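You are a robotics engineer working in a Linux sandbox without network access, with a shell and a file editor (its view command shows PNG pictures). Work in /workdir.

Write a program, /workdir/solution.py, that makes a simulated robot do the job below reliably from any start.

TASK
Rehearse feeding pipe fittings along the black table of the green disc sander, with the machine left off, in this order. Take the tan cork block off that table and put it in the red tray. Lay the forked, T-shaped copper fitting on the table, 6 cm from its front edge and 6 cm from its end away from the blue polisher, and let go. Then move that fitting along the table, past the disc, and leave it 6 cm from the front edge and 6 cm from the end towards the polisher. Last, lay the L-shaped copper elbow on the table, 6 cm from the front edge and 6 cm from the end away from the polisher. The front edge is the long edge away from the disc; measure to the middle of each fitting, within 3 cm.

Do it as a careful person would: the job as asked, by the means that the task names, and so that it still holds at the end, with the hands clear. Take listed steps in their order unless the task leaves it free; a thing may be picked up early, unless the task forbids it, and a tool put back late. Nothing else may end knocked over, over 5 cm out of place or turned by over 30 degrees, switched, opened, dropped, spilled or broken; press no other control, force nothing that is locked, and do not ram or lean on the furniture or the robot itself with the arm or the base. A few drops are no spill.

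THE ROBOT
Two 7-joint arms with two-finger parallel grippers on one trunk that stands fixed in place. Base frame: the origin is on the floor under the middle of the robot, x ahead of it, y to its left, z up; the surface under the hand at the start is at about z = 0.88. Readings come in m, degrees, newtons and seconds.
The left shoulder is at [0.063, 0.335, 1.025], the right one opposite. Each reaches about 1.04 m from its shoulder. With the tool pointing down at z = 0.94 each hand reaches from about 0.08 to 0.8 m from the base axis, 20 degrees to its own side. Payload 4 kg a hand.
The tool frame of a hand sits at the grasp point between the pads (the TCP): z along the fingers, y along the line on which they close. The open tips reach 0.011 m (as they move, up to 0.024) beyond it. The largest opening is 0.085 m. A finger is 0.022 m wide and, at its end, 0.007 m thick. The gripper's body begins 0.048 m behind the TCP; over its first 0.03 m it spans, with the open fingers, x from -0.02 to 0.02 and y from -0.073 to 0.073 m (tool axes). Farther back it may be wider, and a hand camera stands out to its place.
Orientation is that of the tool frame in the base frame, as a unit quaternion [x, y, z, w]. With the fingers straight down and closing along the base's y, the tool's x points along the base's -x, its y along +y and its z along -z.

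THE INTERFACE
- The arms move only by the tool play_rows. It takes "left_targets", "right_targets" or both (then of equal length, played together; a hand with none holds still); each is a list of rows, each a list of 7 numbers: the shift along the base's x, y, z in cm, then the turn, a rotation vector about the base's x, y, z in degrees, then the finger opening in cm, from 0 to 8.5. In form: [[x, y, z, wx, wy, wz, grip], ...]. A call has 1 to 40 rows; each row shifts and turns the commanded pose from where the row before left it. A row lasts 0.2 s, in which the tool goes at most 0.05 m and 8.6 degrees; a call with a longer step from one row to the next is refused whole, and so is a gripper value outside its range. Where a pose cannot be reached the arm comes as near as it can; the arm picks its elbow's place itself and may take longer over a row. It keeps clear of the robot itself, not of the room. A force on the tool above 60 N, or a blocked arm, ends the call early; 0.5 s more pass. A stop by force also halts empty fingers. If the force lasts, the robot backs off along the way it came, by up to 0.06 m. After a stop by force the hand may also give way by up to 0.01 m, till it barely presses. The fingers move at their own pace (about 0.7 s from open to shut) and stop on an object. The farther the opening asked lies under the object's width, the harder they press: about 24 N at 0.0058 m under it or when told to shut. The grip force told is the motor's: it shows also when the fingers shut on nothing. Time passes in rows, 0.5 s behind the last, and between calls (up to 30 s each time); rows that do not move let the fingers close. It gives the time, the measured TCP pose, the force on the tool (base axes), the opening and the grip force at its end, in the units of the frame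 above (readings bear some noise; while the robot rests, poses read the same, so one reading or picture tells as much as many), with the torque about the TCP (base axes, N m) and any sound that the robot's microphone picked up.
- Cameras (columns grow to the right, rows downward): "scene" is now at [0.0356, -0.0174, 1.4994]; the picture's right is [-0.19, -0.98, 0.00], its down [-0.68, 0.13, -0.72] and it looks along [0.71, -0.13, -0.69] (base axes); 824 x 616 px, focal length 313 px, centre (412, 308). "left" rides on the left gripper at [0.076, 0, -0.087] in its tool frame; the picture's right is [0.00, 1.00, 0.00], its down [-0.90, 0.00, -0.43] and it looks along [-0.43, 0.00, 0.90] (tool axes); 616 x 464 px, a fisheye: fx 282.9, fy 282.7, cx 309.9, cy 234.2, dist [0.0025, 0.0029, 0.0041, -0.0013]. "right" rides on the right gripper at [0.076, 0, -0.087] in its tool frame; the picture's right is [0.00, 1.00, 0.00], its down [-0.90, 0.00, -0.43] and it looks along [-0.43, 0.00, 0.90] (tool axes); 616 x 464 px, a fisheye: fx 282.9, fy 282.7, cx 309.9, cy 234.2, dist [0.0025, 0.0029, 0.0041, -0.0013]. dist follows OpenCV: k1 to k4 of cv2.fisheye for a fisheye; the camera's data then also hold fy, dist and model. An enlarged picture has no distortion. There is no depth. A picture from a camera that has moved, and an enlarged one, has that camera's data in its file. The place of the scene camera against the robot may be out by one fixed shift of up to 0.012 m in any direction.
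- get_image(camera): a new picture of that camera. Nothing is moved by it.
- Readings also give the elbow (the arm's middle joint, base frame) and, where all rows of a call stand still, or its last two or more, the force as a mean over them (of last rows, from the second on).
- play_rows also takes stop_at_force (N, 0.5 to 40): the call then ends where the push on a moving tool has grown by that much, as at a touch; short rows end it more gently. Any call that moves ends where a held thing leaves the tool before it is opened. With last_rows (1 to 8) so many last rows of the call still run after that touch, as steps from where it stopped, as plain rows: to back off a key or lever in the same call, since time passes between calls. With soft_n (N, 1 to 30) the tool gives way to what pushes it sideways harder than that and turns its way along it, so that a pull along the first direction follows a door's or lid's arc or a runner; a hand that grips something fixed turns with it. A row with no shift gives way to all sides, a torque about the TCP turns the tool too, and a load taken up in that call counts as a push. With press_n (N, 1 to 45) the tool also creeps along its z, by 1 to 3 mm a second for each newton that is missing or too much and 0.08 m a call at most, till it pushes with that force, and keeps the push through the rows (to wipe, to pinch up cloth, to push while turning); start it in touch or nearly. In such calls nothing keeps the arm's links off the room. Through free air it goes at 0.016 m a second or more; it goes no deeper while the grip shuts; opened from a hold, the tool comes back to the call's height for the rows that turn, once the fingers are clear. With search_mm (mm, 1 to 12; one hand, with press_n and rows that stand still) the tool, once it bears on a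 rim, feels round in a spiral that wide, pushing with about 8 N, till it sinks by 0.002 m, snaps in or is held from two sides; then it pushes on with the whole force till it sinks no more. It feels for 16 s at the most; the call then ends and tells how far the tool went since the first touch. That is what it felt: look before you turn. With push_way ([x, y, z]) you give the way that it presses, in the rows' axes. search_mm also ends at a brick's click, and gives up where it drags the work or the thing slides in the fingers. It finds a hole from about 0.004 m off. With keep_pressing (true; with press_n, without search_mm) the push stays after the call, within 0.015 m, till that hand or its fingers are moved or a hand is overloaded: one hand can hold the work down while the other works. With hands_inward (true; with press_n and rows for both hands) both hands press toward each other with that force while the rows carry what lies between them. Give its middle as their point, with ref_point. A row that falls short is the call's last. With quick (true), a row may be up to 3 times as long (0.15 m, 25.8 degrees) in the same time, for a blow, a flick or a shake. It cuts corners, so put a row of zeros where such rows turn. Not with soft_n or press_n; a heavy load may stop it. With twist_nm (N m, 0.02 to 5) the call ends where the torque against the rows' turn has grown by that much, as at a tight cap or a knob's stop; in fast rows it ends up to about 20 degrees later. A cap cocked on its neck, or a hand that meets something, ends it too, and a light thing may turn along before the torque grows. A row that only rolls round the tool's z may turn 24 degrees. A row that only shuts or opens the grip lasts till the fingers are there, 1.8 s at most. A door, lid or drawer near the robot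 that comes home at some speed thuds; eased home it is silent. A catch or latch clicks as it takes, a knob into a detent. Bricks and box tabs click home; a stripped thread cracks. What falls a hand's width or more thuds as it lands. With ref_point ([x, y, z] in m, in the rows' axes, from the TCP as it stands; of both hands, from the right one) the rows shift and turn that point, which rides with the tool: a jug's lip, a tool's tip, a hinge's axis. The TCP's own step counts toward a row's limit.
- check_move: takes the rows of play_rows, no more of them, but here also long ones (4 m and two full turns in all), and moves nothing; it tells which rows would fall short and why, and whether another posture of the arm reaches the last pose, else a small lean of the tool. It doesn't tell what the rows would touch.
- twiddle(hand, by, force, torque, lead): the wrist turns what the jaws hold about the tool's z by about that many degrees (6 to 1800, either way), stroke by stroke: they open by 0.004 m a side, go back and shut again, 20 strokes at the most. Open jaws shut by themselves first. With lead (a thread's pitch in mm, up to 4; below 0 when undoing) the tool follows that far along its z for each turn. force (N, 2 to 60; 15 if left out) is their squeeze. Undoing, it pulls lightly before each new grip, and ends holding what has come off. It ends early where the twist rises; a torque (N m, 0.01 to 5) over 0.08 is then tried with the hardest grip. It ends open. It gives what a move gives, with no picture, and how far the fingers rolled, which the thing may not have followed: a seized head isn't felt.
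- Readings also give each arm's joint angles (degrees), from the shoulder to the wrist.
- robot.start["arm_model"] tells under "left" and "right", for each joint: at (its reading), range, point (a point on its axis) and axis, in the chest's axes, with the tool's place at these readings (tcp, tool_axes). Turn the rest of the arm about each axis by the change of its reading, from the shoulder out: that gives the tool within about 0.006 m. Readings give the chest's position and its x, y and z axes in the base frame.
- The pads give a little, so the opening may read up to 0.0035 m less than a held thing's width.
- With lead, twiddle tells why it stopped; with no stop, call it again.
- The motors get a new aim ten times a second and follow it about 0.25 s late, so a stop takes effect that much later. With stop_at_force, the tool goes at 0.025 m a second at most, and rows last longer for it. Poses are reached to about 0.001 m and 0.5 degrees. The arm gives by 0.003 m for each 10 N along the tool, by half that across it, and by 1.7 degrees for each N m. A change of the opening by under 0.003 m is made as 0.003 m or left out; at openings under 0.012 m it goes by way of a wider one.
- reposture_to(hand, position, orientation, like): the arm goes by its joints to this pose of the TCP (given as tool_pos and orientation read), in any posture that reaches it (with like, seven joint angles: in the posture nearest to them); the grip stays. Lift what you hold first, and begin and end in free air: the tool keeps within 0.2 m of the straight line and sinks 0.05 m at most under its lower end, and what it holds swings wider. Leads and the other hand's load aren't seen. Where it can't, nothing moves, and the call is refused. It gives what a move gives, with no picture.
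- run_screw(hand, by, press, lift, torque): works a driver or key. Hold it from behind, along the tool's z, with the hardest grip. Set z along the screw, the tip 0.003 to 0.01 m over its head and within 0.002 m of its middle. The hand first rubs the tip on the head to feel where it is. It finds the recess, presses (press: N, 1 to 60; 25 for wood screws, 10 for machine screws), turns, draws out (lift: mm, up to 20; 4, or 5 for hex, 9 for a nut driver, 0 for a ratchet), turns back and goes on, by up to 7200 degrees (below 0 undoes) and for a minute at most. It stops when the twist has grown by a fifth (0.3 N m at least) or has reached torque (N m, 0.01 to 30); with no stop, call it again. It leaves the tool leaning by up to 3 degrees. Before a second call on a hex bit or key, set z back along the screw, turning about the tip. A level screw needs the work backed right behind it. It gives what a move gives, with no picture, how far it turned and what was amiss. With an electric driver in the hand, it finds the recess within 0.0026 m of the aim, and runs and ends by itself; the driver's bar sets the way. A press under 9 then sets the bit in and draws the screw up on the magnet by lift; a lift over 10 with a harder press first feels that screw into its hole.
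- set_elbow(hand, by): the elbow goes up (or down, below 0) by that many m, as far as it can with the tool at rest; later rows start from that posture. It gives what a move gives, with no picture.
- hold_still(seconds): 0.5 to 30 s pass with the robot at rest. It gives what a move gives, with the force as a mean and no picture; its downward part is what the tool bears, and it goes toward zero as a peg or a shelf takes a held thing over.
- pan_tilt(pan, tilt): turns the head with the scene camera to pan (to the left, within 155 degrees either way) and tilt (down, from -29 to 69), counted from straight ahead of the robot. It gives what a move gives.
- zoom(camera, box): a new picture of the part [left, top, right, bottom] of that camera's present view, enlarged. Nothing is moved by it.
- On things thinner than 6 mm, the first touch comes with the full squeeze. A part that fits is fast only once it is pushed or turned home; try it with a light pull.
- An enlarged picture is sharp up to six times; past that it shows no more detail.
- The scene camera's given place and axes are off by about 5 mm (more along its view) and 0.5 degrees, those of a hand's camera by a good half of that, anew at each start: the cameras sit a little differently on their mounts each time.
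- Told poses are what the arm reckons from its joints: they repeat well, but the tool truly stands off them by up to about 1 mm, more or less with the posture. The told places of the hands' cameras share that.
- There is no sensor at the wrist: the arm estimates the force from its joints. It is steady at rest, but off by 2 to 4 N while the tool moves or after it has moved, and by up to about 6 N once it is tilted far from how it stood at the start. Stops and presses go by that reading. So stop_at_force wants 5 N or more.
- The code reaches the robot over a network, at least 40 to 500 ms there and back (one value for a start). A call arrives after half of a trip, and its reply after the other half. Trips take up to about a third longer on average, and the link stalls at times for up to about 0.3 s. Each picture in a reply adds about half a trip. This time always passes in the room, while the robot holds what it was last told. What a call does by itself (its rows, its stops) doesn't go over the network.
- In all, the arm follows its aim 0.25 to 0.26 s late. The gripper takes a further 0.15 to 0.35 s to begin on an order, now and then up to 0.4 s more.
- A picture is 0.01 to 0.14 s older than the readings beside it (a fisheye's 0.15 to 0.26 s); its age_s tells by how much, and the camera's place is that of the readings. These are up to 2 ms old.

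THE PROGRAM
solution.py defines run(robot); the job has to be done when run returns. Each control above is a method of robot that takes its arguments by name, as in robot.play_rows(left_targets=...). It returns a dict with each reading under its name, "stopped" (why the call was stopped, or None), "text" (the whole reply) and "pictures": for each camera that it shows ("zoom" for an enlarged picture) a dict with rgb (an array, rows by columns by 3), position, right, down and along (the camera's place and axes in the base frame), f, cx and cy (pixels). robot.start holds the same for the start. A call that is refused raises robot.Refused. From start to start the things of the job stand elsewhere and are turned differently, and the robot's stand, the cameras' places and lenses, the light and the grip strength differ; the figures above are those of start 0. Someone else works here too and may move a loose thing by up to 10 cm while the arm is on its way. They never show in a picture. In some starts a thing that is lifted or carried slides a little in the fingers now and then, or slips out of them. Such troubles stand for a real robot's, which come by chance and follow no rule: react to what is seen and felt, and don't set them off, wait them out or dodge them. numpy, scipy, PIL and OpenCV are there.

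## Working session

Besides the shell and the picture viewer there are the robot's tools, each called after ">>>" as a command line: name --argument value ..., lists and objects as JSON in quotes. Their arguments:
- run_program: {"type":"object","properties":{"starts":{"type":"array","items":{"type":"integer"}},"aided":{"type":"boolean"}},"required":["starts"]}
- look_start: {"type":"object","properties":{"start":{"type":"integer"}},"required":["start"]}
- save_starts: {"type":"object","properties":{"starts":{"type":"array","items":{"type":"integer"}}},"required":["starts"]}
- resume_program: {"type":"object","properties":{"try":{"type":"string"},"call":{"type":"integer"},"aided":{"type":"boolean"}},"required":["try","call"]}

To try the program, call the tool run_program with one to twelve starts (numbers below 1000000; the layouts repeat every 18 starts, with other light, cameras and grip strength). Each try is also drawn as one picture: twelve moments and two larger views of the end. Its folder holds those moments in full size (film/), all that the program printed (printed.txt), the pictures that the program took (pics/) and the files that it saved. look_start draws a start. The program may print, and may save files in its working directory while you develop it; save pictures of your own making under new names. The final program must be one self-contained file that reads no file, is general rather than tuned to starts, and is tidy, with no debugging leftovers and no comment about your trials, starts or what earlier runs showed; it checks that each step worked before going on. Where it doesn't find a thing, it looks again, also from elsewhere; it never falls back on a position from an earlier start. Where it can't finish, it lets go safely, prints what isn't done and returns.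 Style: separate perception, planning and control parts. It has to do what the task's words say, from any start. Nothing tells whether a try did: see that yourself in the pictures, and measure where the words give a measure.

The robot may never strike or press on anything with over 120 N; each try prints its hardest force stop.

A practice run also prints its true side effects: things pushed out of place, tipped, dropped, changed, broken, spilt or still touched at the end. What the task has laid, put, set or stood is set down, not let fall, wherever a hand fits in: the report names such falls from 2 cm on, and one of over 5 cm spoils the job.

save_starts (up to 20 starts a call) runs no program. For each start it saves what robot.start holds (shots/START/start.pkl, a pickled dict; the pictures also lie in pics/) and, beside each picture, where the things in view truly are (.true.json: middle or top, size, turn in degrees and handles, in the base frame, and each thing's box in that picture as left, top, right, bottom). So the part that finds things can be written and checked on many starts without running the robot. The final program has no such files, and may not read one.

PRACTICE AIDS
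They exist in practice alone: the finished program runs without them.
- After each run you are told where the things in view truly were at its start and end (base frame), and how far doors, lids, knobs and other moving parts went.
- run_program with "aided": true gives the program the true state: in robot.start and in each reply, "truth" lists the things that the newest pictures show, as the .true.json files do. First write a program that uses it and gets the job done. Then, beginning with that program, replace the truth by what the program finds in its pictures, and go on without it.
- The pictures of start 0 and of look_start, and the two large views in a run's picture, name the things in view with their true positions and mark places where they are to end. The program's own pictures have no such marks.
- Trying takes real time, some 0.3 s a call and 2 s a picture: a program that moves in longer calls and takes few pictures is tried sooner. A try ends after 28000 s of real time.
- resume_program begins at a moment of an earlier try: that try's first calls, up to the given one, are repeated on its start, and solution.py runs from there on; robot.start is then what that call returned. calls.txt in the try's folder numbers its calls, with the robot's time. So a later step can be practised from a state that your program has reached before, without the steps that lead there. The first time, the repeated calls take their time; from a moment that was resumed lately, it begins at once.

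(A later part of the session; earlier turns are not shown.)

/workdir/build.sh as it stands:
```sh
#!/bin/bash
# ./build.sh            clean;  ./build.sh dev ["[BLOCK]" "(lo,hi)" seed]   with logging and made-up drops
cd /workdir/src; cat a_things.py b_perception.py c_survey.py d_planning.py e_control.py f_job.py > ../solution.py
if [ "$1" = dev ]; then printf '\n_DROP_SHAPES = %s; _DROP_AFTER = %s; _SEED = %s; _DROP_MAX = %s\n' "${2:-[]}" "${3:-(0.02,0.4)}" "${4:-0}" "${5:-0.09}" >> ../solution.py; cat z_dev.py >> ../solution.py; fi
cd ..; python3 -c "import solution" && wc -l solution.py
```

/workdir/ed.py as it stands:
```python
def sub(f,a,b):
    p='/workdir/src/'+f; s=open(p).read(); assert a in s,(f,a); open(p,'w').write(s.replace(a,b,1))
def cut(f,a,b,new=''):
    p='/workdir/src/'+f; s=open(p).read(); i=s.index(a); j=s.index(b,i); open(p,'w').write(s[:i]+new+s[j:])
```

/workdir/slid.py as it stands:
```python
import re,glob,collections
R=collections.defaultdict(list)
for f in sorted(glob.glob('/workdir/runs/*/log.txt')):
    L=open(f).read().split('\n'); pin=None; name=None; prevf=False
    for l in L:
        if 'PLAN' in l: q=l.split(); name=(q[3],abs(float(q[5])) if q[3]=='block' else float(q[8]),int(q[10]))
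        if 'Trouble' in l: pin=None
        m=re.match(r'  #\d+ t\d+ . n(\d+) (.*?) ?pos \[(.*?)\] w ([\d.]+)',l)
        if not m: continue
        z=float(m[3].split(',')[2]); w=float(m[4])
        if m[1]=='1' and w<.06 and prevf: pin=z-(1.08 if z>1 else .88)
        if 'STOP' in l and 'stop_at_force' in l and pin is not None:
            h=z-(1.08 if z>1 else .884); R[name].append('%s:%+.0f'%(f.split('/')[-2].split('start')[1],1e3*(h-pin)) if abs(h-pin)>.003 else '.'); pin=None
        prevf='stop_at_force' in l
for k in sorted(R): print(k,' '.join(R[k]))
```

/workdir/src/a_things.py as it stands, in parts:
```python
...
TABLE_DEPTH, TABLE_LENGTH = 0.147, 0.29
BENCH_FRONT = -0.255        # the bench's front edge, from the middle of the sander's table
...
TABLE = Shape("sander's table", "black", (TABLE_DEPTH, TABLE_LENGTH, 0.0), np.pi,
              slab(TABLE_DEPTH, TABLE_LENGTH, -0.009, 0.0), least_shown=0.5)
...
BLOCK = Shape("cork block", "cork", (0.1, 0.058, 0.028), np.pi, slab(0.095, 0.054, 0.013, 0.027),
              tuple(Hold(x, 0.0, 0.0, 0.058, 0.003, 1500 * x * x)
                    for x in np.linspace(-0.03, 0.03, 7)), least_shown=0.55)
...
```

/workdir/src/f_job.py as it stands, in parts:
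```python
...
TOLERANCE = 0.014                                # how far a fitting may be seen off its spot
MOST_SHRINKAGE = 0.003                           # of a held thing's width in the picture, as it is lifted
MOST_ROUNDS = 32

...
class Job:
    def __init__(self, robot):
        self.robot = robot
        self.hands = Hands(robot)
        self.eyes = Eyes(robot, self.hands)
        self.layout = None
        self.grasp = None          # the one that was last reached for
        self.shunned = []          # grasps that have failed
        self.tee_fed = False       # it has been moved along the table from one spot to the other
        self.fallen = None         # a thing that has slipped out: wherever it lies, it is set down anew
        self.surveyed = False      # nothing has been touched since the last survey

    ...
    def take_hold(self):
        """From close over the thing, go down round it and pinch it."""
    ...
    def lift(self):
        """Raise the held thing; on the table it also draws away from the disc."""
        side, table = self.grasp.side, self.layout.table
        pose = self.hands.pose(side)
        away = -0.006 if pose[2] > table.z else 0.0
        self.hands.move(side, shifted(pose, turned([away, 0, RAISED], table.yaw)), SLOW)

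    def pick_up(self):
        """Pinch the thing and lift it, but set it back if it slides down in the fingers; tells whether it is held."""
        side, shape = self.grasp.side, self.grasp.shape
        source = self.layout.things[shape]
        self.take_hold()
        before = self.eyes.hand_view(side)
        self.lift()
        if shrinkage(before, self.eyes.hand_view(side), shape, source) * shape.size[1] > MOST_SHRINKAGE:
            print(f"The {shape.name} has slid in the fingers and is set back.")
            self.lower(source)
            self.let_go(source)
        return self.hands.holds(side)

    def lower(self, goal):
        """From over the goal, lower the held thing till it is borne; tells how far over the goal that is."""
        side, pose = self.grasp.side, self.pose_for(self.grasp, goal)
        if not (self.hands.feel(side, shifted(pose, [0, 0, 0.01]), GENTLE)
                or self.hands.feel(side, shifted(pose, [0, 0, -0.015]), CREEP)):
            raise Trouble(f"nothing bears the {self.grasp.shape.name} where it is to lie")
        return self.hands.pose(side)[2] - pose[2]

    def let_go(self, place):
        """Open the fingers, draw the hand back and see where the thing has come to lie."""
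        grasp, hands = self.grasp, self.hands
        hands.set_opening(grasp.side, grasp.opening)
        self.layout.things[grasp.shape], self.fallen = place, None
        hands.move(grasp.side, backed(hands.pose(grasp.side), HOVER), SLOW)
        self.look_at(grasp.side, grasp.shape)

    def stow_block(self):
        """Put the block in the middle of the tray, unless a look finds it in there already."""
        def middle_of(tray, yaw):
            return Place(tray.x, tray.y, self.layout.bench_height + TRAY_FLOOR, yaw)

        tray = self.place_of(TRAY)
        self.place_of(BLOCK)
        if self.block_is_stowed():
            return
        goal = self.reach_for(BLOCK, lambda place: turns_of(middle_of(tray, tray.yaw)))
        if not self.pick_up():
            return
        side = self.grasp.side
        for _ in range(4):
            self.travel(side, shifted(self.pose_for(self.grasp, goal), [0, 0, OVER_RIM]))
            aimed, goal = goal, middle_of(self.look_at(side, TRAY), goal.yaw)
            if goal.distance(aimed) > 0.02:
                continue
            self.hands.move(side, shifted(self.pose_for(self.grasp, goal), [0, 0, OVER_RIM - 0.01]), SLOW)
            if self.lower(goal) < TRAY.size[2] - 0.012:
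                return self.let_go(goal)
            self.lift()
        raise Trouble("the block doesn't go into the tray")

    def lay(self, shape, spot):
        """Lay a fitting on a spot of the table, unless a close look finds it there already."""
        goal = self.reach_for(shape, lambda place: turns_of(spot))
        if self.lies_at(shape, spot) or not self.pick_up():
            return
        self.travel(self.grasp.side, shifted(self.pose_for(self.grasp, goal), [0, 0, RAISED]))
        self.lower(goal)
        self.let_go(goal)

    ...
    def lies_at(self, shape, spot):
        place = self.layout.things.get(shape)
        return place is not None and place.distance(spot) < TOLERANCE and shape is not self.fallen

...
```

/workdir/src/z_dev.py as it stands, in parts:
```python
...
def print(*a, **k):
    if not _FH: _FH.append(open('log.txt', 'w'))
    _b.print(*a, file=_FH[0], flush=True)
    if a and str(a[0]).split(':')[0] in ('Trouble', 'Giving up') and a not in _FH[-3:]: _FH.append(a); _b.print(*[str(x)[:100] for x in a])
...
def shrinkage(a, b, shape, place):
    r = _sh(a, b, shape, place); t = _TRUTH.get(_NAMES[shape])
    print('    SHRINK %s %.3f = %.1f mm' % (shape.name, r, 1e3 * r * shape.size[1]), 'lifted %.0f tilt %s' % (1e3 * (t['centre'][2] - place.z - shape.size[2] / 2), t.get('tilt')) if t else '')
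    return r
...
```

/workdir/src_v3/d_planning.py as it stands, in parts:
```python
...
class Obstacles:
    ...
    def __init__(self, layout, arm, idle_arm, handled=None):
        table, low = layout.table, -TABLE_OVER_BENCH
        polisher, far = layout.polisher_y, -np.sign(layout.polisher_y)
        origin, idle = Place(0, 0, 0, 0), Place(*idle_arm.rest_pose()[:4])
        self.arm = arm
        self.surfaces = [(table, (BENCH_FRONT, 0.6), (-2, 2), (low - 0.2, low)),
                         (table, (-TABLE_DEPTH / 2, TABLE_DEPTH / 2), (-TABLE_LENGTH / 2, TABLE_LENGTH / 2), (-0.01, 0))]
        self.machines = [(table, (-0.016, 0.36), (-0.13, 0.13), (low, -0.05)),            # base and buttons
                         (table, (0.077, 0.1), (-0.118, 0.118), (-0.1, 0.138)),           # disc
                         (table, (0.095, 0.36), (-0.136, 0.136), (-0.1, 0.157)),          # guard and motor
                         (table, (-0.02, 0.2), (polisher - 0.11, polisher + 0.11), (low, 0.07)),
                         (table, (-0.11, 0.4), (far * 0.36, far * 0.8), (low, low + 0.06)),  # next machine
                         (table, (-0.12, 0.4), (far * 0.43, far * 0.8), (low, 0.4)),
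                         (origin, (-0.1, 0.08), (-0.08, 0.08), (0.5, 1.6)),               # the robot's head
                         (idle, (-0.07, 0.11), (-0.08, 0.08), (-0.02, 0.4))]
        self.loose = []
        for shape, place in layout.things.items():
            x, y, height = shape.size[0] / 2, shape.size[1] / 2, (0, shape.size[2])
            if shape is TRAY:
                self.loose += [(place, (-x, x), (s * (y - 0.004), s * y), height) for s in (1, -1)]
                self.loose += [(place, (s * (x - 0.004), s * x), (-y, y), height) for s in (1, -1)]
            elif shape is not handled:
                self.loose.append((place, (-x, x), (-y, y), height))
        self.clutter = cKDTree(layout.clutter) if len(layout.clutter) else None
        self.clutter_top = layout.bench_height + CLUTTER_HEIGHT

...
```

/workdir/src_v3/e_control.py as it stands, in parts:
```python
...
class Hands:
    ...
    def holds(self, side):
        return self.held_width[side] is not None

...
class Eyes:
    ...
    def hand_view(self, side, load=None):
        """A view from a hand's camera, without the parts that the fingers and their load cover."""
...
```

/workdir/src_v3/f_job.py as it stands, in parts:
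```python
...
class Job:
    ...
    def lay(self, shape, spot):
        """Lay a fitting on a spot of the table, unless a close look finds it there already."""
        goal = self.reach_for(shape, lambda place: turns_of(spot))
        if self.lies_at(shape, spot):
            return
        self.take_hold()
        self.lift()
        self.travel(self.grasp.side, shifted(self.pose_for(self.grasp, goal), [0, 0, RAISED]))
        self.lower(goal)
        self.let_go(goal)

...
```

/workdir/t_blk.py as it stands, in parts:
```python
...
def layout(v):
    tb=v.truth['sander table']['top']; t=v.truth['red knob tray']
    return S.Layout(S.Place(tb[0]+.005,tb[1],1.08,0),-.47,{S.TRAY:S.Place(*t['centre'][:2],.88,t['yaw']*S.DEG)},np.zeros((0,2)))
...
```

>>> run_program --starts '[131,132,133,134,135,136,137,138,139]' --aided true

```text
start 131: the program ran to its end; ended at 181 s after 101 calls; force stops 0; side effects: none; picture: runs/020_start131/film.png
truly, at the start (base frame, m): cork sanding block middle [0.584, 0.131, 1.094], turned -177.0 degrees; red knob tray middle [0.448, -0.296, 0.897], turned -139.0 degrees; copper tee middle [0.502, 0.196, 0.889], turned -108.0 degrees; sander table top [0.61, 0.1, 1.08], turned -90.0 degrees; copper elbow middle [0.43, 0.281, 0.889], turned -9.0 degrees; dull salvaged pull middle [0.409, 0.092, 0.9], turned -92.0 degrees; sanding disc middle [0.701, 0.1, 1.1], turned to 0.0 degrees (shut 0.0, open 360.0)
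truly, at the end (base frame, m): cork sanding block middle [0.446, -0.296, 0.898], turned 162.0 degrees; red knob tray middle [0.448, -0.296, 0.897], turned -139.0 degrees; copper tee middle [0.604, 0.019, 1.089], turned -75.0 degrees; sander table top [0.61, 0.1, 1.08], turned -90.0 degrees; copper elbow middle [0.603, 0.185, 1.089], turned -34.0 degrees; oak offcut middle [0.428, 0.443, 0.891], turned -89.0 degrees; tan tack cloth middle [0.482, -0.697, 0.883], its own corners [[0.389, -0.786, 0.883], [0.566, -0.791, 0.883], [0.573, -0.614, 0.883], [0.396, -0.609, 0.884]], 100% lying open
truly, parts that move: sanding disc turns from 0 (shut) to 360 (open) degrees: 0 at the start, 0 to 0 on the way, 0 at the end; disc sander stop button slides from 0 (shut) to 3 (open) mm: -0 at the start, -0 to -0 on the way, -0 at the end; disc sander start button slides from 0 (shut) to 3 (open) mm: -0 at the start, -0 to -0 on the way, -0 at the end; polisher switch turns from -25 (shut) to 25 (open) degrees: -25 at the start, -25 to -25 on the way, -25 at the end; clamps drawer slides from 0 (shut) to 306 (open) mm: 0 at the start, 0 to 0 on the way, 0 at the end; polishing mop turns from 0 (shut) to 360 (open) degrees: 0 at the start, 0 to 0 on the way, 0 at the end; spanners drawer slides from 0 (shut) to 306 (open) mm: 0 at the start, 0 to 0 on the way, 0 at the end

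start 132: the program ran to its end; ended at 164 s after 98 calls; force stops 0; side effects: none; picture: runs/020_start132/film.png
truly, at the start (base frame, m): cork sanding block middle [0.533, 0.199, 1.094], turned 138.0 degrees; red knob tray middle [0.429, -0.327, 0.897], turned 92.0 degrees; copper tee middle [0.432, -0.114, 0.889], turned -36.0 degrees; sander table top [0.56, 0.15, 1.08], turned -90.0 degrees; copper elbow middle [0.447, 0.312, 0.889], turned -131.0 degrees; sanding disc middle [0.651, 0.15, 1.1], turned to 0.0 degrees (shut 0.0, open 360.0); dull salvaged pull middle [0.359, -0.144, 0.9], turned -92.0 degrees; disc sander stop button middle [0.553, 0.188, 0.93], slid to -0.0 (shut 0.0, open 0.003); disc sander start button middle [0.553, 0.232, 0.93], slid to -0.0 (shut 0.0, open 0.003); polisher switch middle [0.555, -0.32, 0.933], turned to -25.0 degrees (shut -25.0, open 25.0)
truly, at the end (base frame, m): cork sanding block middle [0.431, -0.327, 0.898], turned 152.0 degrees; red knob tray middle [0.429, -0.327, 0.897], turned 92.0 degrees; copper tee middle [0.553, 0.071, 1.089], turned -59.0 degrees; sander table top [0.56, 0.15, 1.08], turned -90.0 degrees; copper elbow middle [0.545, 0.242, 1.089], turned -139.0 degrees; oak offcut middle [0.378, 0.493, 0.891], turned -89.0 degrees; tan tack cloth middle [0.432, -0.647, 0.883], its own corners [[0.339, -0.736, 0.883], [0.516, -0.741, 0.883], [0.523, -0.564, 0.883], [0.346, -0.559, 0.884]], 100% lying open
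truly, parts that move: sanding disc turns from 0 (shut) to 360 (open) degrees: 0 at the start, 0 to 0 on the way, 0 at the end; disc sander stop button slides from 0 (shut) to 3 (open) mm: -0 at the start, -0 to -0 on the way, -0 at the end; disc sander start button slides from 0 (shut) to 3 (open) mm: -0 at the start, -0 to -0 on the way, -0 at the end; polisher switch turns from -25 (shut) to 25 (open) degrees: -25 at the start, -25 to -25 on the way, -25 at the end; polishing mop turns from 0 (shut) to 360 (open) degrees: 0 at the start, 0 to 0 on the way, 0 at the end; clamps drawer slides from 0 (shut) to 306 (open) mm: 0 at the start, 0 to 0 on the way, 0 at the end; spanners drawer slides from 0 (shut) to 306 (open) mm: 0 at the start, 0 to 0 on the way, 0 at the end; hinge borer cup bit turns from 0 (shut) to 360 (open) degrees: 0 at the start, 0 to 0 on the way, 0 at the end

start 133: the program ran to its end; ended at 168 s after 94 calls; force stops 0; side effects: none; picture: runs/020_start133/film.png
truly, at the start (base frame, m): cork sanding block middle [0.572, 0.043, 1.094], turned 38.0 degrees; red knob tray middle [0.429, -0.306, 0.897], turned -6.0 degrees; copper tee middle [0.465, -0.008, 0.889], turned -99.0 degrees; sander table top [0.56, 0.15, 1.08], turned -90.0 degrees; copper elbow middle [0.425, 0.244, 0.889], turned -60.0 degrees; sanding disc middle [0.651, 0.15, 1.1], turned to 0.0 degrees (shut 0.0, open 360.0); dull salvaged pull middle [0.359, -0.142, 0.9], turned -92.0 degrees; disc sander stop button middle [0.553, 0.188, 0.93], slid to -0.0 (shut 0.0, open 0.003); disc sander start button middle [0.553, 0.232, 0.93], slid to -0.0 (shut 0.0, open 0.003); polisher switch middle [0.555, -0.32, 0.933], turned to -25.0 degrees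 (shut -25.0, open 25.0)
truly, at the end (base frame, m): cork sanding block middle [0.43, -0.307, 0.898], turned 83.0 degrees; red knob tray middle [0.429, -0.306, 0.897], turned -6.0 degrees; copper tee middle [0.555, 0.066, 1.089], turned -106.0 degrees; sander table top [0.56, 0.15, 1.08], turned -90.0 degrees; copper elbow middle [0.554, 0.234, 1.089], turned -63.0 degrees; oak offcut middle [0.378, 0.493, 0.891], turned -89.0 degrees; tan tack cloth middle [0.432, -0.647, 0.883], its own corners [[0.339, -0.736, 0.883], [0.516, -0.741, 0.883], [0.523, -0.564, 0.883], [0.346, -0.559, 0.884]], 100% lying open
truly, parts that move: sanding disc turns from 0 (shut) to 360 (open) degrees: 0 at the start, 0 to 0 on the way, 0 at the end; disc sander stop button slides from 0 (shut) to 3 (open) mm: -0 at the start, -0 to -0 on the way, -0 at the end; disc sander start button slides from 0 (shut) to 3 (open) mm: -0 at the start, -0 to -0 on the way, -0 at the end; polisher switch turns from -25 (shut) to 25 (open) degrees: -25 at the start, -25 to -25 on the way, -25 at the end; clamps drawer slides from 0 (shut) to 306 (open) mm: 0 at the start, 0 to 0 on the way, 0 at the end; polishing mop turns from 0 (shut) to 360 (open) degrees: 0 at the start, 0 to 0 on the way, 0 at the end; spanners drawer slides from 0 (shut) to 306 (open) mm: 0 at the start, 0 to 0 on the way, 0 at the end

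start 134: the program ran to its end; ended at 198 s after 97 calls; force stops 0; side effects: none; picture: runs/020_start134/film.png
truly, at the start (base frame, m): cork sanding block middle [0.629, 0.119, 1.094], turned 33.0 degrees; red knob tray middle [0.484, -0.417, 0.897], turned 98.0 degrees; copper tee middle [0.49, -0.229, 0.889], turned 50.0 degrees; sander table top [0.61, 0.05, 1.08], turned -90.0 degrees; copper elbow middle [0.444, 0.073, 0.889], turned -179.0 degrees; sanding disc middle [0.701, 0.05, 1.1], turned to 0.0 degrees (shut 0.0, open 360.0); dull salvaged pull middle [0.409, -0.203, 0.9], turned -92.0 degrees; disc sander stop button middle [0.603, 0.088, 0.93], slid to -0.0 (shut 0.0, open 0.003); disc sander start button middle [0.603, 0.132, 0.93], slid to -0.0 (shut 0.0, open 0.003)
truly, at the end (base frame, m): cork sanding block middle [0.484, -0.419, 0.898], turned 49.0 degrees; red knob tray middle [0.484, -0.417, 0.897], turned 98.0 degrees; copper tee middle [0.602, -0.035, 1.089], turned 46.0 degrees; sander table top [0.61, 0.05, 1.08], turned -90.0 degrees; copper elbow middle [0.598, 0.137, 1.089], turned -164.0 degrees; oak offcut middle [0.428, 0.393, 0.891], turned -89.0 degrees
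truly, parts that move: sanding disc turns from 0 (shut) to 360 (open) degrees: 0 at the start, 0 to 0 on the way, 0 at the end; disc sander stop button slides from 0 (shut) to 3 (open) mm: -0 at the start, -0 to -0 on the way, -0 at the end; disc sander start button slides from 0 (shut) to 3 (open) mm: -0 at the start, -0 to -0 on the way, -0 at the end; polisher switch turns from -25 (shut) to 25 (open) degrees: -25 at the start, -25 to -25 on the way, -25 at the end; polishing mop turns from 0 (shut) to 360 (open) degrees: 0 at the start, 0 to 0 on the way, 0 at the end; clamps drawer slides from 0 (shut) to 306 (open) mm: 0 at the start, 0 to 0 on the way, 0 at the end; spanners drawer slides from 0 (shut) to 306 (open) mm: 0 at the start, 0 to 0 on the way, 0 at the end

start 135: the program ran to its end; ended at 699 s after 479 calls; force stops 0; side effects: none; picture: runs/020_start135/film.png
truly, at the start (base frame, m): cork sanding block middle [0.574, 0.077, 1.094], turned -78.0 degrees; red knob tray middle [0.484, -0.317, 0.897], turned -114.0 degrees; copper tee middle [0.474, 0.039, 0.889], turned -180.0 degrees; sander table top [0.61, 0.1, 1.08], turned -90.0 degrees; copper elbow middle [0.479, 0.221, 0.889], turned -148.0 degrees; dull salvaged pull middle [0.409, 0.045, 0.9], turned -92.0 degrees; sanding disc middle [0.701, 0.1, 1.1], turned to 0.0 degrees (shut 0.0, open 360.0); disc sander start button middle [0.603, 0.182, 0.93], slid to -0.0 (shut 0.0, open 0.003); disc sander stop button middle [0.603, 0.138, 0.93], slid to -0.0 (shut 0.0, open 0.003)
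truly, at the end (base frame, m): cork sanding block middle [0.482, -0.322, 0.898], turned -54.0 degrees; red knob tray middle [0.484, -0.317, 0.897], turned -114.0 degrees; copper tee middle [0.487, 0.076, 0.889], turned -177.0 degrees; sander table top [0.61, 0.1, 1.08], turned -90.0 degrees; copper elbow middle [0.479, 0.221, 0.889], turned -148.0 degrees; oak offcut middle [0.428, 0.443, 0.891], turned -89.0 degrees; tan tack cloth middle [0.482, -0.697, 0.883], its own corners [[0.389, -0.786, 0.883], [0.566, -0.791, 0.883], [0.573, -0.614, 0.883], [0.396, -0.609, 0.884]], 100% lying open
truly, parts that move: sanding disc turns from 0 (shut) to 360 (open) degrees: 0 at the start, 0 to 0 on the way, 0 at the end; disc sander start button slides from 0 (shut) to 3 (open) mm: -0 at the start, -0 to -0 on the way, -0 at the end; disc sander stop button slides from 0 (shut) to 3 (open) mm: -0 at the start, -0 to -0 on the way, -0 at the end; polisher switch turns from -25 (shut) to 25 (open) degrees: -25 at the start, -25 to -25 on the way, -25 at the end; polishing mop turns from 0 (shut) to 360 (open) degrees: 0 at the start, 0 to 0 on the way, 0 at the end; clamps drawer slides from 0 (shut) to 306 (open) mm: 0 at the start, 0 to 0 on the way, 0 at the end; spanners drawer slides from 0 (shut) to 306 (open) mm: 0 at the start, 0 to 0 on the way, 0 at the end
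Giving up: too many tries went wrong

start 136: the program ran to its end; ended at 173 s after 94 calls; force stops 0; side effects: none; picture: runs/020_start136/film.png
truly, at the start (base frame, m): cork sanding block middle [0.582, 0.052, 1.094], turned 18.0 degrees; red knob tray middle [0.378, -0.311, 0.897], turned -91.0 degrees; copper tee middle [0.454, 0.05, 0.889], turned -107.0 degrees; sander table top [0.56, 0.15, 1.08], turned -90.0 degrees; copper elbow middle [0.351, 0.276, 0.889], turned -56.0 degrees; sanding disc middle [0.651, 0.15, 1.1], turned to 0.0 degrees (shut 0.0, open 360.0); dull salvaged pull middle [0.396, 0.043, 0.9], turned -92.0 degrees; disc sander stop button middle [0.553, 0.188, 0.93], slid to -0.0 (shut 0.0, open 0.003); disc sander start button middle [0.553, 0.232, 0.93], slid to -0.0 (shut 0.0, open 0.003); polisher switch middle [0.555, -0.32, 0.933], turned to -25.0 degrees (shut -25.0, open 25.0)
truly, at the end (base frame, m): cork sanding block middle [0.38, -0.313, 0.898], turned -17.0 degrees; red knob tray middle [0.378, -0.311, 0.897], turned -91.0 degrees; copper tee middle [0.554, 0.066, 1.089], turned -59.0 degrees; sander table top [0.56, 0.15, 1.08], turned -90.0 degrees; copper elbow middle [0.546, 0.238, 1.089], turned -139.0 degrees; oak offcut middle [0.378, 0.493, 0.891], turned -89.0 degrees; tan tack cloth middle [0.432, -0.647, 0.883], its own corners [[0.339, -0.736, 0.883], [0.516, -0.741, 0.883], [0.523, -0.564, 0.883], [0.346, -0.559, 0.884]], 100% lying open
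truly, parts that move: sanding disc turns from 0 (shut) to 360 (open) degrees: 0 at the start, 0 to 0 on the way, 0 at the end; disc sander stop button slides from 0 (shut) to 3 (open) mm: -0 at the start, -0 to -0 on the way, -0 at the end; disc sander start button slides from 0 (shut) to 3 (open) mm: -0 at the start, -0 to -0 on the way, -0 at the end; polisher switch turns from -25 (shut) to 25 (open) degrees: -25 at the start, -25 to -25 on the way, -25 at the end; clamps drawer slides from 0 (shut) to 306 (open) mm: 0 at the start, 0 to 0 on the way, 0 at the end; polishing mop turns from 0 (shut) to 360 (open) degrees: 0 at the start, 0 to 0 on the way, 0 at the end; spanners drawer slides from 0 (shut) to 306 (open) mm: 0 at the start, 0 to 0 on the way, 0 at the end

start 137: the program ran to its end; ended at 211 s after 99 calls; force stops 0; side effects: none; picture: runs/020_start137/film.png
truly, at the start (base frame, m): cork sanding block middle [0.516, -0.017, 1.094], turned 158.0 degrees; red knob tray middle [0.371, -0.212, 0.897], turned 165.0 degrees; copper tee middle [0.289, 0.276, 0.889], turned 20.0 degrees; sander table top [0.51, 0.1, 1.08], turned -90.0 degrees; copper elbow middle [0.372, 0.137, 0.889], turned 35.0 degrees; sanding disc middle [0.601, 0.1, 1.1], turned to 0.0 degrees (shut 0.0, open 360.0); disc sander start button middle [0.503, 0.182, 0.93], slid to -0.0 (shut 0.0, open 0.003); disc sander stop button middle [0.503, 0.138, 0.93], slid to -0.0 (shut 0.0, open 0.003); dull salvaged pull middle [0.309, 0.027, 0.9], turned -92.0 degrees; polisher switch middle [0.505, -0.37, 0.933], turned to -25.0 degrees (shut -25.0, open 25.0)
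truly, at the end (base frame, m): cork sanding block middle [0.373, -0.212, 0.898], turned 164.0 degrees; red knob tray middle [0.371, -0.212, 0.897], turned 165.0 degrees; copper tee middle [0.504, 0.022, 1.089], turned -15.0 degrees; sander table top [0.51, 0.1, 1.08], turned -90.0 degrees; copper elbow middle [0.506, 0.189, 1.089], turned 27.0 degrees; oak offcut middle [0.328, 0.443, 0.891], turned -89.0 degrees; tan tack cloth middle [0.382, -0.697, 0.883], its own corners [[0.289, -0.786, 0.883], [0.466, -0.791, 0.883], [0.473, -0.614, 0.883], [0.296, -0.609, 0.884]], 100% lying open; polishing mop middle [0.61, -0.535, 1.07], turned to 0.0 degrees (shut 0.0, open 360.0); hinge borer head middle [0.618, 0.67, 1.154], slid to -0.0 (shut 0.0, open 0.06); hinge borer cup bit middle [0.58, 0.67, 1.007], turned to 0.0 degrees (shut 0.0, open 360.0); polisher switch middle [0.505, -0.37, 0.933], turned to -25.0 degrees (shut -25.0, open 25.0)
truly, parts that move: sanding disc turns from 0 (shut) to 360 (open) degrees: 0 at the start, 0 to 0 on the way, 0 at the end; disc sander start button slides from 0 (shut) to 3 (open) mm: -0 at the start, -0 to -0 on the way, -0 at the end; disc sander stop button slides from 0 (shut) to 3 (open) mm: -0 at the start, -0 to -0 on the way, -0 at the end; polisher switch turns from -25 (shut) to 25 (open) degrees: -25 at the start, -25 to -25 on the way, -25 at the end; hinge borer head slides from 0 (shut) to 60 (open) mm: -0 at the start, -0 to -0 on the way, -0 at the end; hinge borer cup bit turns from 0 (shut) to 360 (open) degrees: 0 at the start, 0 to 0 on the way, 0 at the end; polishing mop turns from 0 (shut) to 360 (open) degrees: 0 at the start, 0 to 0 on the way, 0 at the end; clamps drawer slides from 0 (shut) to 306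 (open) mm: 0 at the start, 0 to 0 on the way, 0 at the end

start 138: the program ran to its end; ended at 217 s after 111 calls; force stops 0; side effects: none; picture: runs/020_start138/film.png
truly, at the start (base frame, m): cork sanding block middle [0.643, 0.066, 1.094], turned 123.0 degrees; red knob tray middle [0.47, -0.19, 0.897], turned -139.0 degrees; copper tee middle [0.408, 0.163, 0.889], turned 72.0 degrees; sander table top [0.61, 0.05, 1.08], turned -90.0 degrees; copper elbow middle [0.493, 0.146, 0.889], turned -92.0 degrees; dull salvaged pull middle [0.409, 0.021, 0.9], turned -92.0 degrees; sanding disc middle [0.701, 0.05, 1.1], turned to 0.0 degrees (shut 0.0, open 360.0); disc sander start button middle [0.603, 0.132, 0.93], slid to -0.0 (shut 0.0, open 0.003); disc sander stop button middle [0.603, 0.088, 0.93], slid to -0.0 (shut 0.0, open 0.003); oak offcut middle [0.428, 0.393, 0.891], turned -89.0 degrees
truly, at the end (base frame, m): cork sanding block middle [0.47, -0.191, 0.898], turned 130.0 degrees; red knob tray middle [0.47, -0.19, 0.897], turned -139.0 degrees; copper tee middle [0.605, -0.036, 1.089], turned 104.0 degrees; sander table top [0.61, 0.05, 1.08], turned -90.0 degrees; copper elbow middle [0.601, 0.13, 1.089], turned -78.0 degrees; oak offcut middle [0.428, 0.393, 0.891], turned -89.0 degrees
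truly, parts that move: sanding disc turns from 0 (shut) to 360 (open) degrees: 0 at the start, 0 to 0 on the way, 0 at the end; disc sander start button slides from 0 (shut) to 3 (open) mm: -0 at the start, -0 to -0 on the way, -0 at the end; disc sander stop button slides from 0 (shut) to 3 (open) mm: -0 at the start, -0 to -0 on the way, -0 at the end; polisher switch turns from -25 (shut) to 25 (open) degrees: -25 at the start, -25 to -25 on the way, -25 at the end; clamps drawer slides from 0 (shut) to 306 (open) mm: 0 at the start, 0 to 0 on the way, 0 at the end; spanners drawer slides from 0 (shut) to 306 (open) mm: 0 at the start, 0 to 0 on the way, 0 at the end; hinge borer cup bit turns from 0 (shut) to 360 (open) degrees: 0 at the start, 0 to 0 on the way, 0 at the end; hinge borer head slides from 0 (shut) to 60 (open) mm: -0 at the start, -0 to -0 on the way, -0 at the end

start 139: the program ran to its end; ended at 160 s after 93 calls; force stops 0; side effects: none; picture: runs/020_start139/film.png
truly, at the start (base frame, m): cork sanding block middle [0.543, 0.125, 1.094], turned -158.0 degrees; red knob tray middle [0.424, -0.075, 0.897], turned 8.0 degrees; copper tee middle [0.42, 0.148, 0.889], turned 32.0 degrees; sander table top [0.56, 0.1, 1.08], turned -90.0 degrees; copper elbow middle [0.368, 0.301, 0.889], turned 62.0 degrees; polisher switch middle [0.555, -0.37, 0.933], turned to -25.0 degrees (shut -25.0, open 25.0); polishing mop middle [0.66, -0.535, 1.07], turned to 0.0 degrees (shut 0.0, open 360.0); dull salvaged pull middle [0.359, 0.096, 0.9], turned -92.0 degrees; sanding disc middle [0.651, 0.1, 1.1], turned to 0.0 degrees (shut 0.0, open 360.0); disc sander start button middle [0.553, 0.182, 0.93], slid to -0.0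 (shut 0.0, open 0.003); disc sander stop button middle [0.553, 0.138, 0.93], slid to -0.0 (shut 0.0, open 0.003); tan tack cloth middle [0.432, -0.697, 0.883], its own corners [[0.339, -0.786, 0.883], [0.516, -0.791, 0.883], [0.523, -0.614, 0.883], [0.346, -0.609, 0.884]], 100% lying open; oak offcut middle [0.378, 0.443, 0.891], turned -89.0 degrees
truly, at the end (base frame, m): cork sanding block middle [0.423, -0.077, 0.898], turned -114.0 degrees; red knob tray middle [0.424, -0.075, 0.897], turned 8.0 degrees; copper tee middle [0.549, 0.014, 1.089], turned 30.0 degrees; sander table top [0.56, 0.1, 1.08], turned -90.0 degrees; copper elbow middle [0.558, 0.182, 1.089], turned 40.0 degrees; oak offcut middle [0.378, 0.443, 0.891], turned -89.0 degrees; tan tack cloth middle [0.432, -0.697, 0.883], its own corners [[0.339, -0.786, 0.883], [0.516, -0.791, 0.883], [0.523, -0.614, 0.883], [0.346, -0.609, 0.884]], 100% lying open
truly, parts that move: polisher switch turns from -25 (shut) to 25 (open) degrees: -25 at the start, -25 to -25 on the way, -25 at the end; polishing mop turns from 0 (shut) to 360 (open) degrees: 0 at the start, 0 to 0 on the way, 0 at the end; sanding disc turns from 0 (shut) to 360 (open) degrees: 0 at the start, 0 to 0 on the way, 0 at the end; disc sander start button slides from 0 (shut) to 3 (open) mm: -0 at the start, -0 to -0 on the way, -0 at the end; disc sander stop button slides from 0 (shut) to 3 (open) mm: -0 at the start, -0 to -0 on the way, -0 at the end; clamps drawer slides from 0 (shut) to 306 (open) mm: 0 at the start, 0 to 0 on the way, 0 at the end; spanners drawer slides from 0 (shut) to 306 (open) mm: 0 at the start, 0 to 0 on the way, 0 at the end
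```

```bash
cd /workdir && grep "SHRINK\|Trouble\|slid in\|Not done" runs/020*/log.txt | sed 's/runs.020_start//; s/.log.txt: *//' | cut -c1-120
```

```text
131SHRINK cork block 0.000 = 0.0 mm lifted 22 tilt 0
131SHRINK copper tee 0.040 = 1.6 mm lifted 22 tilt 0
131SHRINK copper elbow 0.000 = 0.0 mm lifted 23 tilt 0
132SHRINK cork block 0.000 = 0.0 mm lifted 22 tilt 0
132SHRINK copper tee 0.000 = 0.0 mm lifted 22 tilt 0
132SHRINK copper elbow 0.026 = 1.2 mm lifted 22 tilt 0
133SHRINK cork block 0.000 = 0.0 mm lifted 22 tilt 0
133SHRINK copper tee 0.045 = 1.7 mm lifted 23 tilt 1
133SHRINK copper elbow 0.000 = 0.0 mm lifted 23 tilt 1
134SHRINK cork block 0.000 = 0.0 mm lifted 22 tilt 0
134SHRINK copper tee 0.000 = 0.0 mm lifted 22 tilt 0
134SHRINK copper elbow 0.003 = 0.1 mm lifted 22 tilt 0
135SHRINK cork block 0.000 = 0.0 mm lifted 22 tilt 0
135SHRINK copper tee 0.189 = 7.4 mm lifted 22 tilt 0
135The copper tee has slid in the fingers and is set back.
135SHRINK copper tee 0.184 = 7.2 mm lifted 23 tilt 0
135The copper tee has slid in the fingers and is set back.
135SHRINK copper tee 0.412 = 16.1 mm lifted 22 tilt 0
135The copper tee has slid in the fingers and is set back.
135SHRINK copper tee 0.218 = 8.5 mm lifted 22 tilt 0
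135The copper tee has slid in the fingers and is set back.
135SHRINK copper tee 0.165 = 6.4 mm lifted 22 tilt 0
135The copper tee has slid in the fingers and is set back.
135SHRINK copper tee 0.177 = 6.9 mm lifted 22 tilt 0
135The copper tee has slid in the fingers and is set back.
135SHRINK copper tee 0.284 = 11.1 mm lifted 22 tilt 1
135The copper tee has slid in the fingers and is set back.
135SHRINK copper tee 0.268 = 10.5 mm lifted 22 tilt 0
135The copper tee has slid in the fingers and is set back.
135SHRINK copper tee 0.262 = 10.2 mm lifted 22 tilt 0
135The copper tee has slid in the fingers and is set back.
135SHRINK copper tee 0.255 = 9.9 mm lifted 22 tilt 0
135The copper tee has slid in the fingers and is set back.
135SHRINK copper tee 0.403 = 15.7 mm lifted 22 tilt 0
135The copper tee has slid in the fingers and is set back.
135SHRINK copper tee 0.190 = 7.4 mm lifted 23 tilt 1
135The copper tee has slid in the fingers and is set back.
135SHRINK copper tee 0.178 = 6.9 mm lifted 22 tilt 0
135The copper tee has slid in the fingers and is set back.
135SHRINK copper tee 0.241 = 9.4 mm lifted 22 tilt 0
135The copper tee has slid in the fingers and is set back.
135SHRINK copper tee 0.134 = 5.2 mm lifted 22 tilt 0
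135The copper tee has slid in the fingers and is set back.
135SHRINK copper tee 0.261 = 10.2 mm lifted 22 tilt 0
135The copper tee has slid in the fingers and is set back.
135SHRINK copper tee 0.159 = 6.2 mm lifted 22 tilt 2
135The copper tee has slid in the fingers and is set back.
135SHRINK copper tee 0.203 = 7.9 mm lifted 22 tilt 0
135The copper tee has slid in the fingers and is set back.
135SHRINK copper tee 0.202 = 7.9 mm lifted 22 tilt 0
135The copper tee has slid in the fingers and is set back.
135SHRINK copper tee 0.196 = 7.7 mm lifted 22 tilt 0
135The copper tee has slid in the fingers and is set back.
135SHRINK copper tee 0.179 = 7.0 mm lifted 22 tilt 0
135The copper tee has slid in the fingers and is set back.
135SHRINK copper tee 0.133 = 5.2 mm lifted 23 tilt 0
135The copper tee has slid in the fingers and is set back.
135SHRINK copper tee 0.257 = 10.0 mm lifted 22 tilt 0
135The copper tee has slid in the fingers and is set back.
135SHRINK copper tee 0.190 = 7.4 mm lifted 22 tilt 0
135The copper tee has slid in the fingers and is set back.
135SHRINK copper tee 0.265 = 10.3 mm lifted 22 tilt 0
135The copper tee has slid in the fingers and is set back.
135SHRINK copper tee 0.276 = 10.8 mm lifted 22 tilt 0
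135The copper tee has slid in the fingers and is set back.
135SHRINK copper tee 0.251 = 9.8 mm lifted 22 tilt 1
135The copper tee has slid in the fingers and is set back.
135SHRINK copper tee 0.106 = 4.1 mm lifted 22 tilt 1
135The copper tee has slid in the fingers and is set back.
135SHRINK copper tee 0.117 = 4.6 mm lifted 23 tilt 0
135The copper tee has slid in the fingers and is set back.
135SHRINK copper tee 0.089 = 3.5 mm lifted 22 tilt 1
135The copper tee has slid in the fingers and is set back.
135Not done: lay the tee on the table at the end away from the polisher
135Not done: move the tee along the table to the end towards the polisher
135Not done: lay the elbow on the table at the end away from the polisher
136SHRINK cork block 0.000 = 0.0 mm lifted 22 tilt 0
136SHRINK copper tee 0.065 = 2.5 mm lifted 22 tilt 0
136SHRINK copper elbow 0.011 = 0.5 mm lifted 22 tilt 0
137SHRINK cork block 0.000 = 0.0 mm lifted 22 tilt 0
137SHRINK copper tee 0.000 = 0.0 mm lifted 21 tilt 1
137SHRINK copper elbow 0.005 = 0.2 mm lifted 23 tilt 0
138SHRINK cork block 0.000 = 0.0 mm lifted 22 tilt 0
138SHRINK copper tee 0.000 = 0.0 mm lifted 22 tilt 0
138SHRINK copper elbow 0.231 = 10.4 mm lifted 22 tilt 0
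138The copper elbow has slid in the fingers and is set back.
138SHRINK copper elbow 0.053 = 2.4 mm lifted 22 tilt 0
139SHRINK cork block 0.000 = 0.0 mm lifted 22 tilt 0
139SHRINK copper tee 0.008 = 0.3 mm lifted 22 tilt 0
139SHRINK copper elbow 0.033 = 1.5 mm lifted 22 tilt 1
```

```bash
cd /workdir && python3 - <<'EOF'
from ed import *
cut('f_job.py','    def pick_up(self):','    def lower(self, goal):','''    def lift_block(self):
        """Lift the block, but set it back if it is seen to slide down in the fingers; tells whether it is held."""
        side, source = self.grasp.side, self.layout.things[BLOCK]
        before = self.eyes.hand_view(side)
        self.lift()
        if shrinkage(before, self.eyes.hand_view(side), BLOCK, source) > MOST_SHRINKAGE and self.regrips < MOST_REGRIPS:
            print("The block has slid in the fingers and is set back.")
            self.regrips += 1
            self.lower(source)
            self.let_go(source)
        return self.hands.holds(side)

''')
sub('f_job.py','''        if not self.pick_up():
            return
''','''        self.take_hold()
        if not self.lift_block():
            return
''')
sub('f_job.py','''        if self.lies_at(shape, spot) or not self.pick_up():
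            return
''','''        if self.lies_at(shape, spot):
            return
        self.take_hold()
        self.lift()
''')
cut('f_job.py','MOST_SHRINKAGE = ','MOST_ROUNDS = 32','''MOST_SHRINKAGE = 0.05                            # of the block in a hand's picture, as it is lifted
MOST_REGRIPS = 3
''')
sub('f_job.py','        self.tee_fed = False ','''        self.regrips = 0           # how often the block has been set back for a deeper grip
        self.tee_fed = False ''')
sub('d_planning.py','''        self.surfaces = [(table, (BENCH_FRONT, 0.6), (-2, 2), (low - 0.2, low)),
                         (table, (-TABLE_DEPTH / 2, TABLE_DEPTH / 2), (-TABLE_LENGTH / 2, TABLE_LENGTH / 2), (-0.01, 0))]''','''        self.surfaces = [(table, (BENCH_FRONT, 0.6), (-2, 2), (low - 0.2, low)),
                         (table, *((-side / 2, side / 2) for side in TABLE.size[:2]), (-0.01, 0))]''')
EOF
./build.sh dev; awk 'length>120{print FILENAME": "FNR": "length}' src/[a-f]*.py; sed -i 's/ w (\[\\d.\]+)/ w ([\\d.]+)/' slid.py; python3 slid.py | grep block; python3 stats.py runs/020* | cut -c1-260
```

```text
1384 solution.py
('block', 0.0, 0) 103:+18 129:+9
('block', 0.0, 10) . .
('block', 0.0, 20) . . 6:+4 . . . . . 103:+6 . 111:+4 . . 121:+6 . . 121:+14 103:+15 121:+21 129:+5 . . 103:-8 129:-4 . 129:-4 . .
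('block', 0.0, 30) . . 15:+16 108:+16 . . . . 108:+6 . 15:+17 108:+21
('block', 0.01, -15) .
('block', 0.01, 0) .
('block', 0.01, 20) . 9:+7 . 101:+4 . 105:+4 . . 114:+6 129:+4 132:+5 . . .
('block', 0.01, 30) . .
('block', 0.02, 0) .
('block', 0.02, 20) .
('block', 0.03, 0) . .
('block', 0.03, 20) . . . . .
('block', 0.03, 30) 127:+7
('hand', 'copper elbow', 'bench') 19 low [(0.86, 'start138'), (0.89, 'start138'), (0.89, 'start138')] maxerr 6 yaw 1 | false []
('hand', 'copper elbow', 'table') 8 low [(0.69, 'start138'), (0.89, 'start132'), (0.9, 'start133')] maxerr 7 yaw 2 | false []
('hand', 'copper tee', 'bench') 106 low [(0.84, 'start135'), (0.84, 'start135'), (0.85, 'start135')] maxerr 6 yaw 2 | false []
('hand', 'copper tee', 'table') 32 low [(0.86, 'start134'), (0.87, 'start134'), (0.87, 'start133')] maxerr 5 yaw 2 | false []
('hand', 'cork block', 'bench') 9 low [(0.79, 'start139'), (0.85, 'start136'), (0.86, 'start132')] maxerr 5 yaw 3 | false []
('hand', 'cork block', 'table') 20 low [(0.86, 'start139'), (0.87, 'start132'), (0.87, 'start132')] maxerr 6 yaw 2 | false []
('hand', 'red tray', 'bench') 9 low [(0.91, 'start133'), (0.93, 'start138'), (0.93, 'start132')] maxerr 7 yaw 1 | false []
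('head', 'copper elbow', 'bench') 9 low [(0.86, 'start134'), (0.87, 'start137'), (0.87, 'start133')] maxerr 13 yaw 3 | false [(0.31, 'start139'), (0.29, 'start138')]
('head', 'copper elbow', 'table') 8 low [(0.72, 'start139'), (0.77, 'start131'), (0.78, 'start137')] maxerr 14 yaw 7 | false [(0.42, 'start136'), (0.41, 'start135')]
('head', 'copper tee', 'bench') 9 low [(0.81, 'start139'), (0.84, 'start134'), (0.88, 'start135')] maxerr 13 yaw 1 | false [(0.3, 'start131'), (0.29, 'start139')]
('head', 'copper tee', 'table') 8 low [(0.7, 'start134'), (0.74, 'start139'), (0.76, 'start138')] maxerr 10 yaw 4 | false [(0.36, 'start136'), (0.33, 'start134')]
('head', 'cork block', 'bench') 8 low [(0.85, 'start138'), (0.86, 'start134'), (0.87, 'start137')] maxerr 12 yaw 2 | false [(0.39, 'start135'), (0.39, 'start131')]
('head', 'cork block', 'table') 9 low [(0.81, 'start135'), (0.88, 'start132'), (0.91, 'start131')] maxerr 12 yaw 3 | false [(0.37, 'start132'), (0.35, 'start133')]
('head', 'red tray', 'bench') 17 low [(0.85, 'start134'), (0.85, 'start134'), (0.88, 'start139')] maxerr 14 yaw 2 | false []
```

```bash
cd /workdir && grep -h "^_DROP_SHAPES" runs/015_start125/solution.py runs/013_start113/solution.py runs/012_start113/solution.py; ./build.sh dev "[BLOCK,TEE,ELBOW]" "(0.06,0.45)" 3 0.4
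```

```text
_DROP_SHAPES = [BLOCK,TEE,ELBOW]; _DROP_AFTER = (0.0,0.2); _SEED = 0; _DROP_MAX = 0.09
_DROP_SHAPES = [BLOCK]; _DROP_AFTER = (0.1,0.45); _SEED = 0
_DROP_SHAPES = [BLOCK]; _DROP_AFTER = (0.1,0.45); _SEED = 0
1384 solution.py
```

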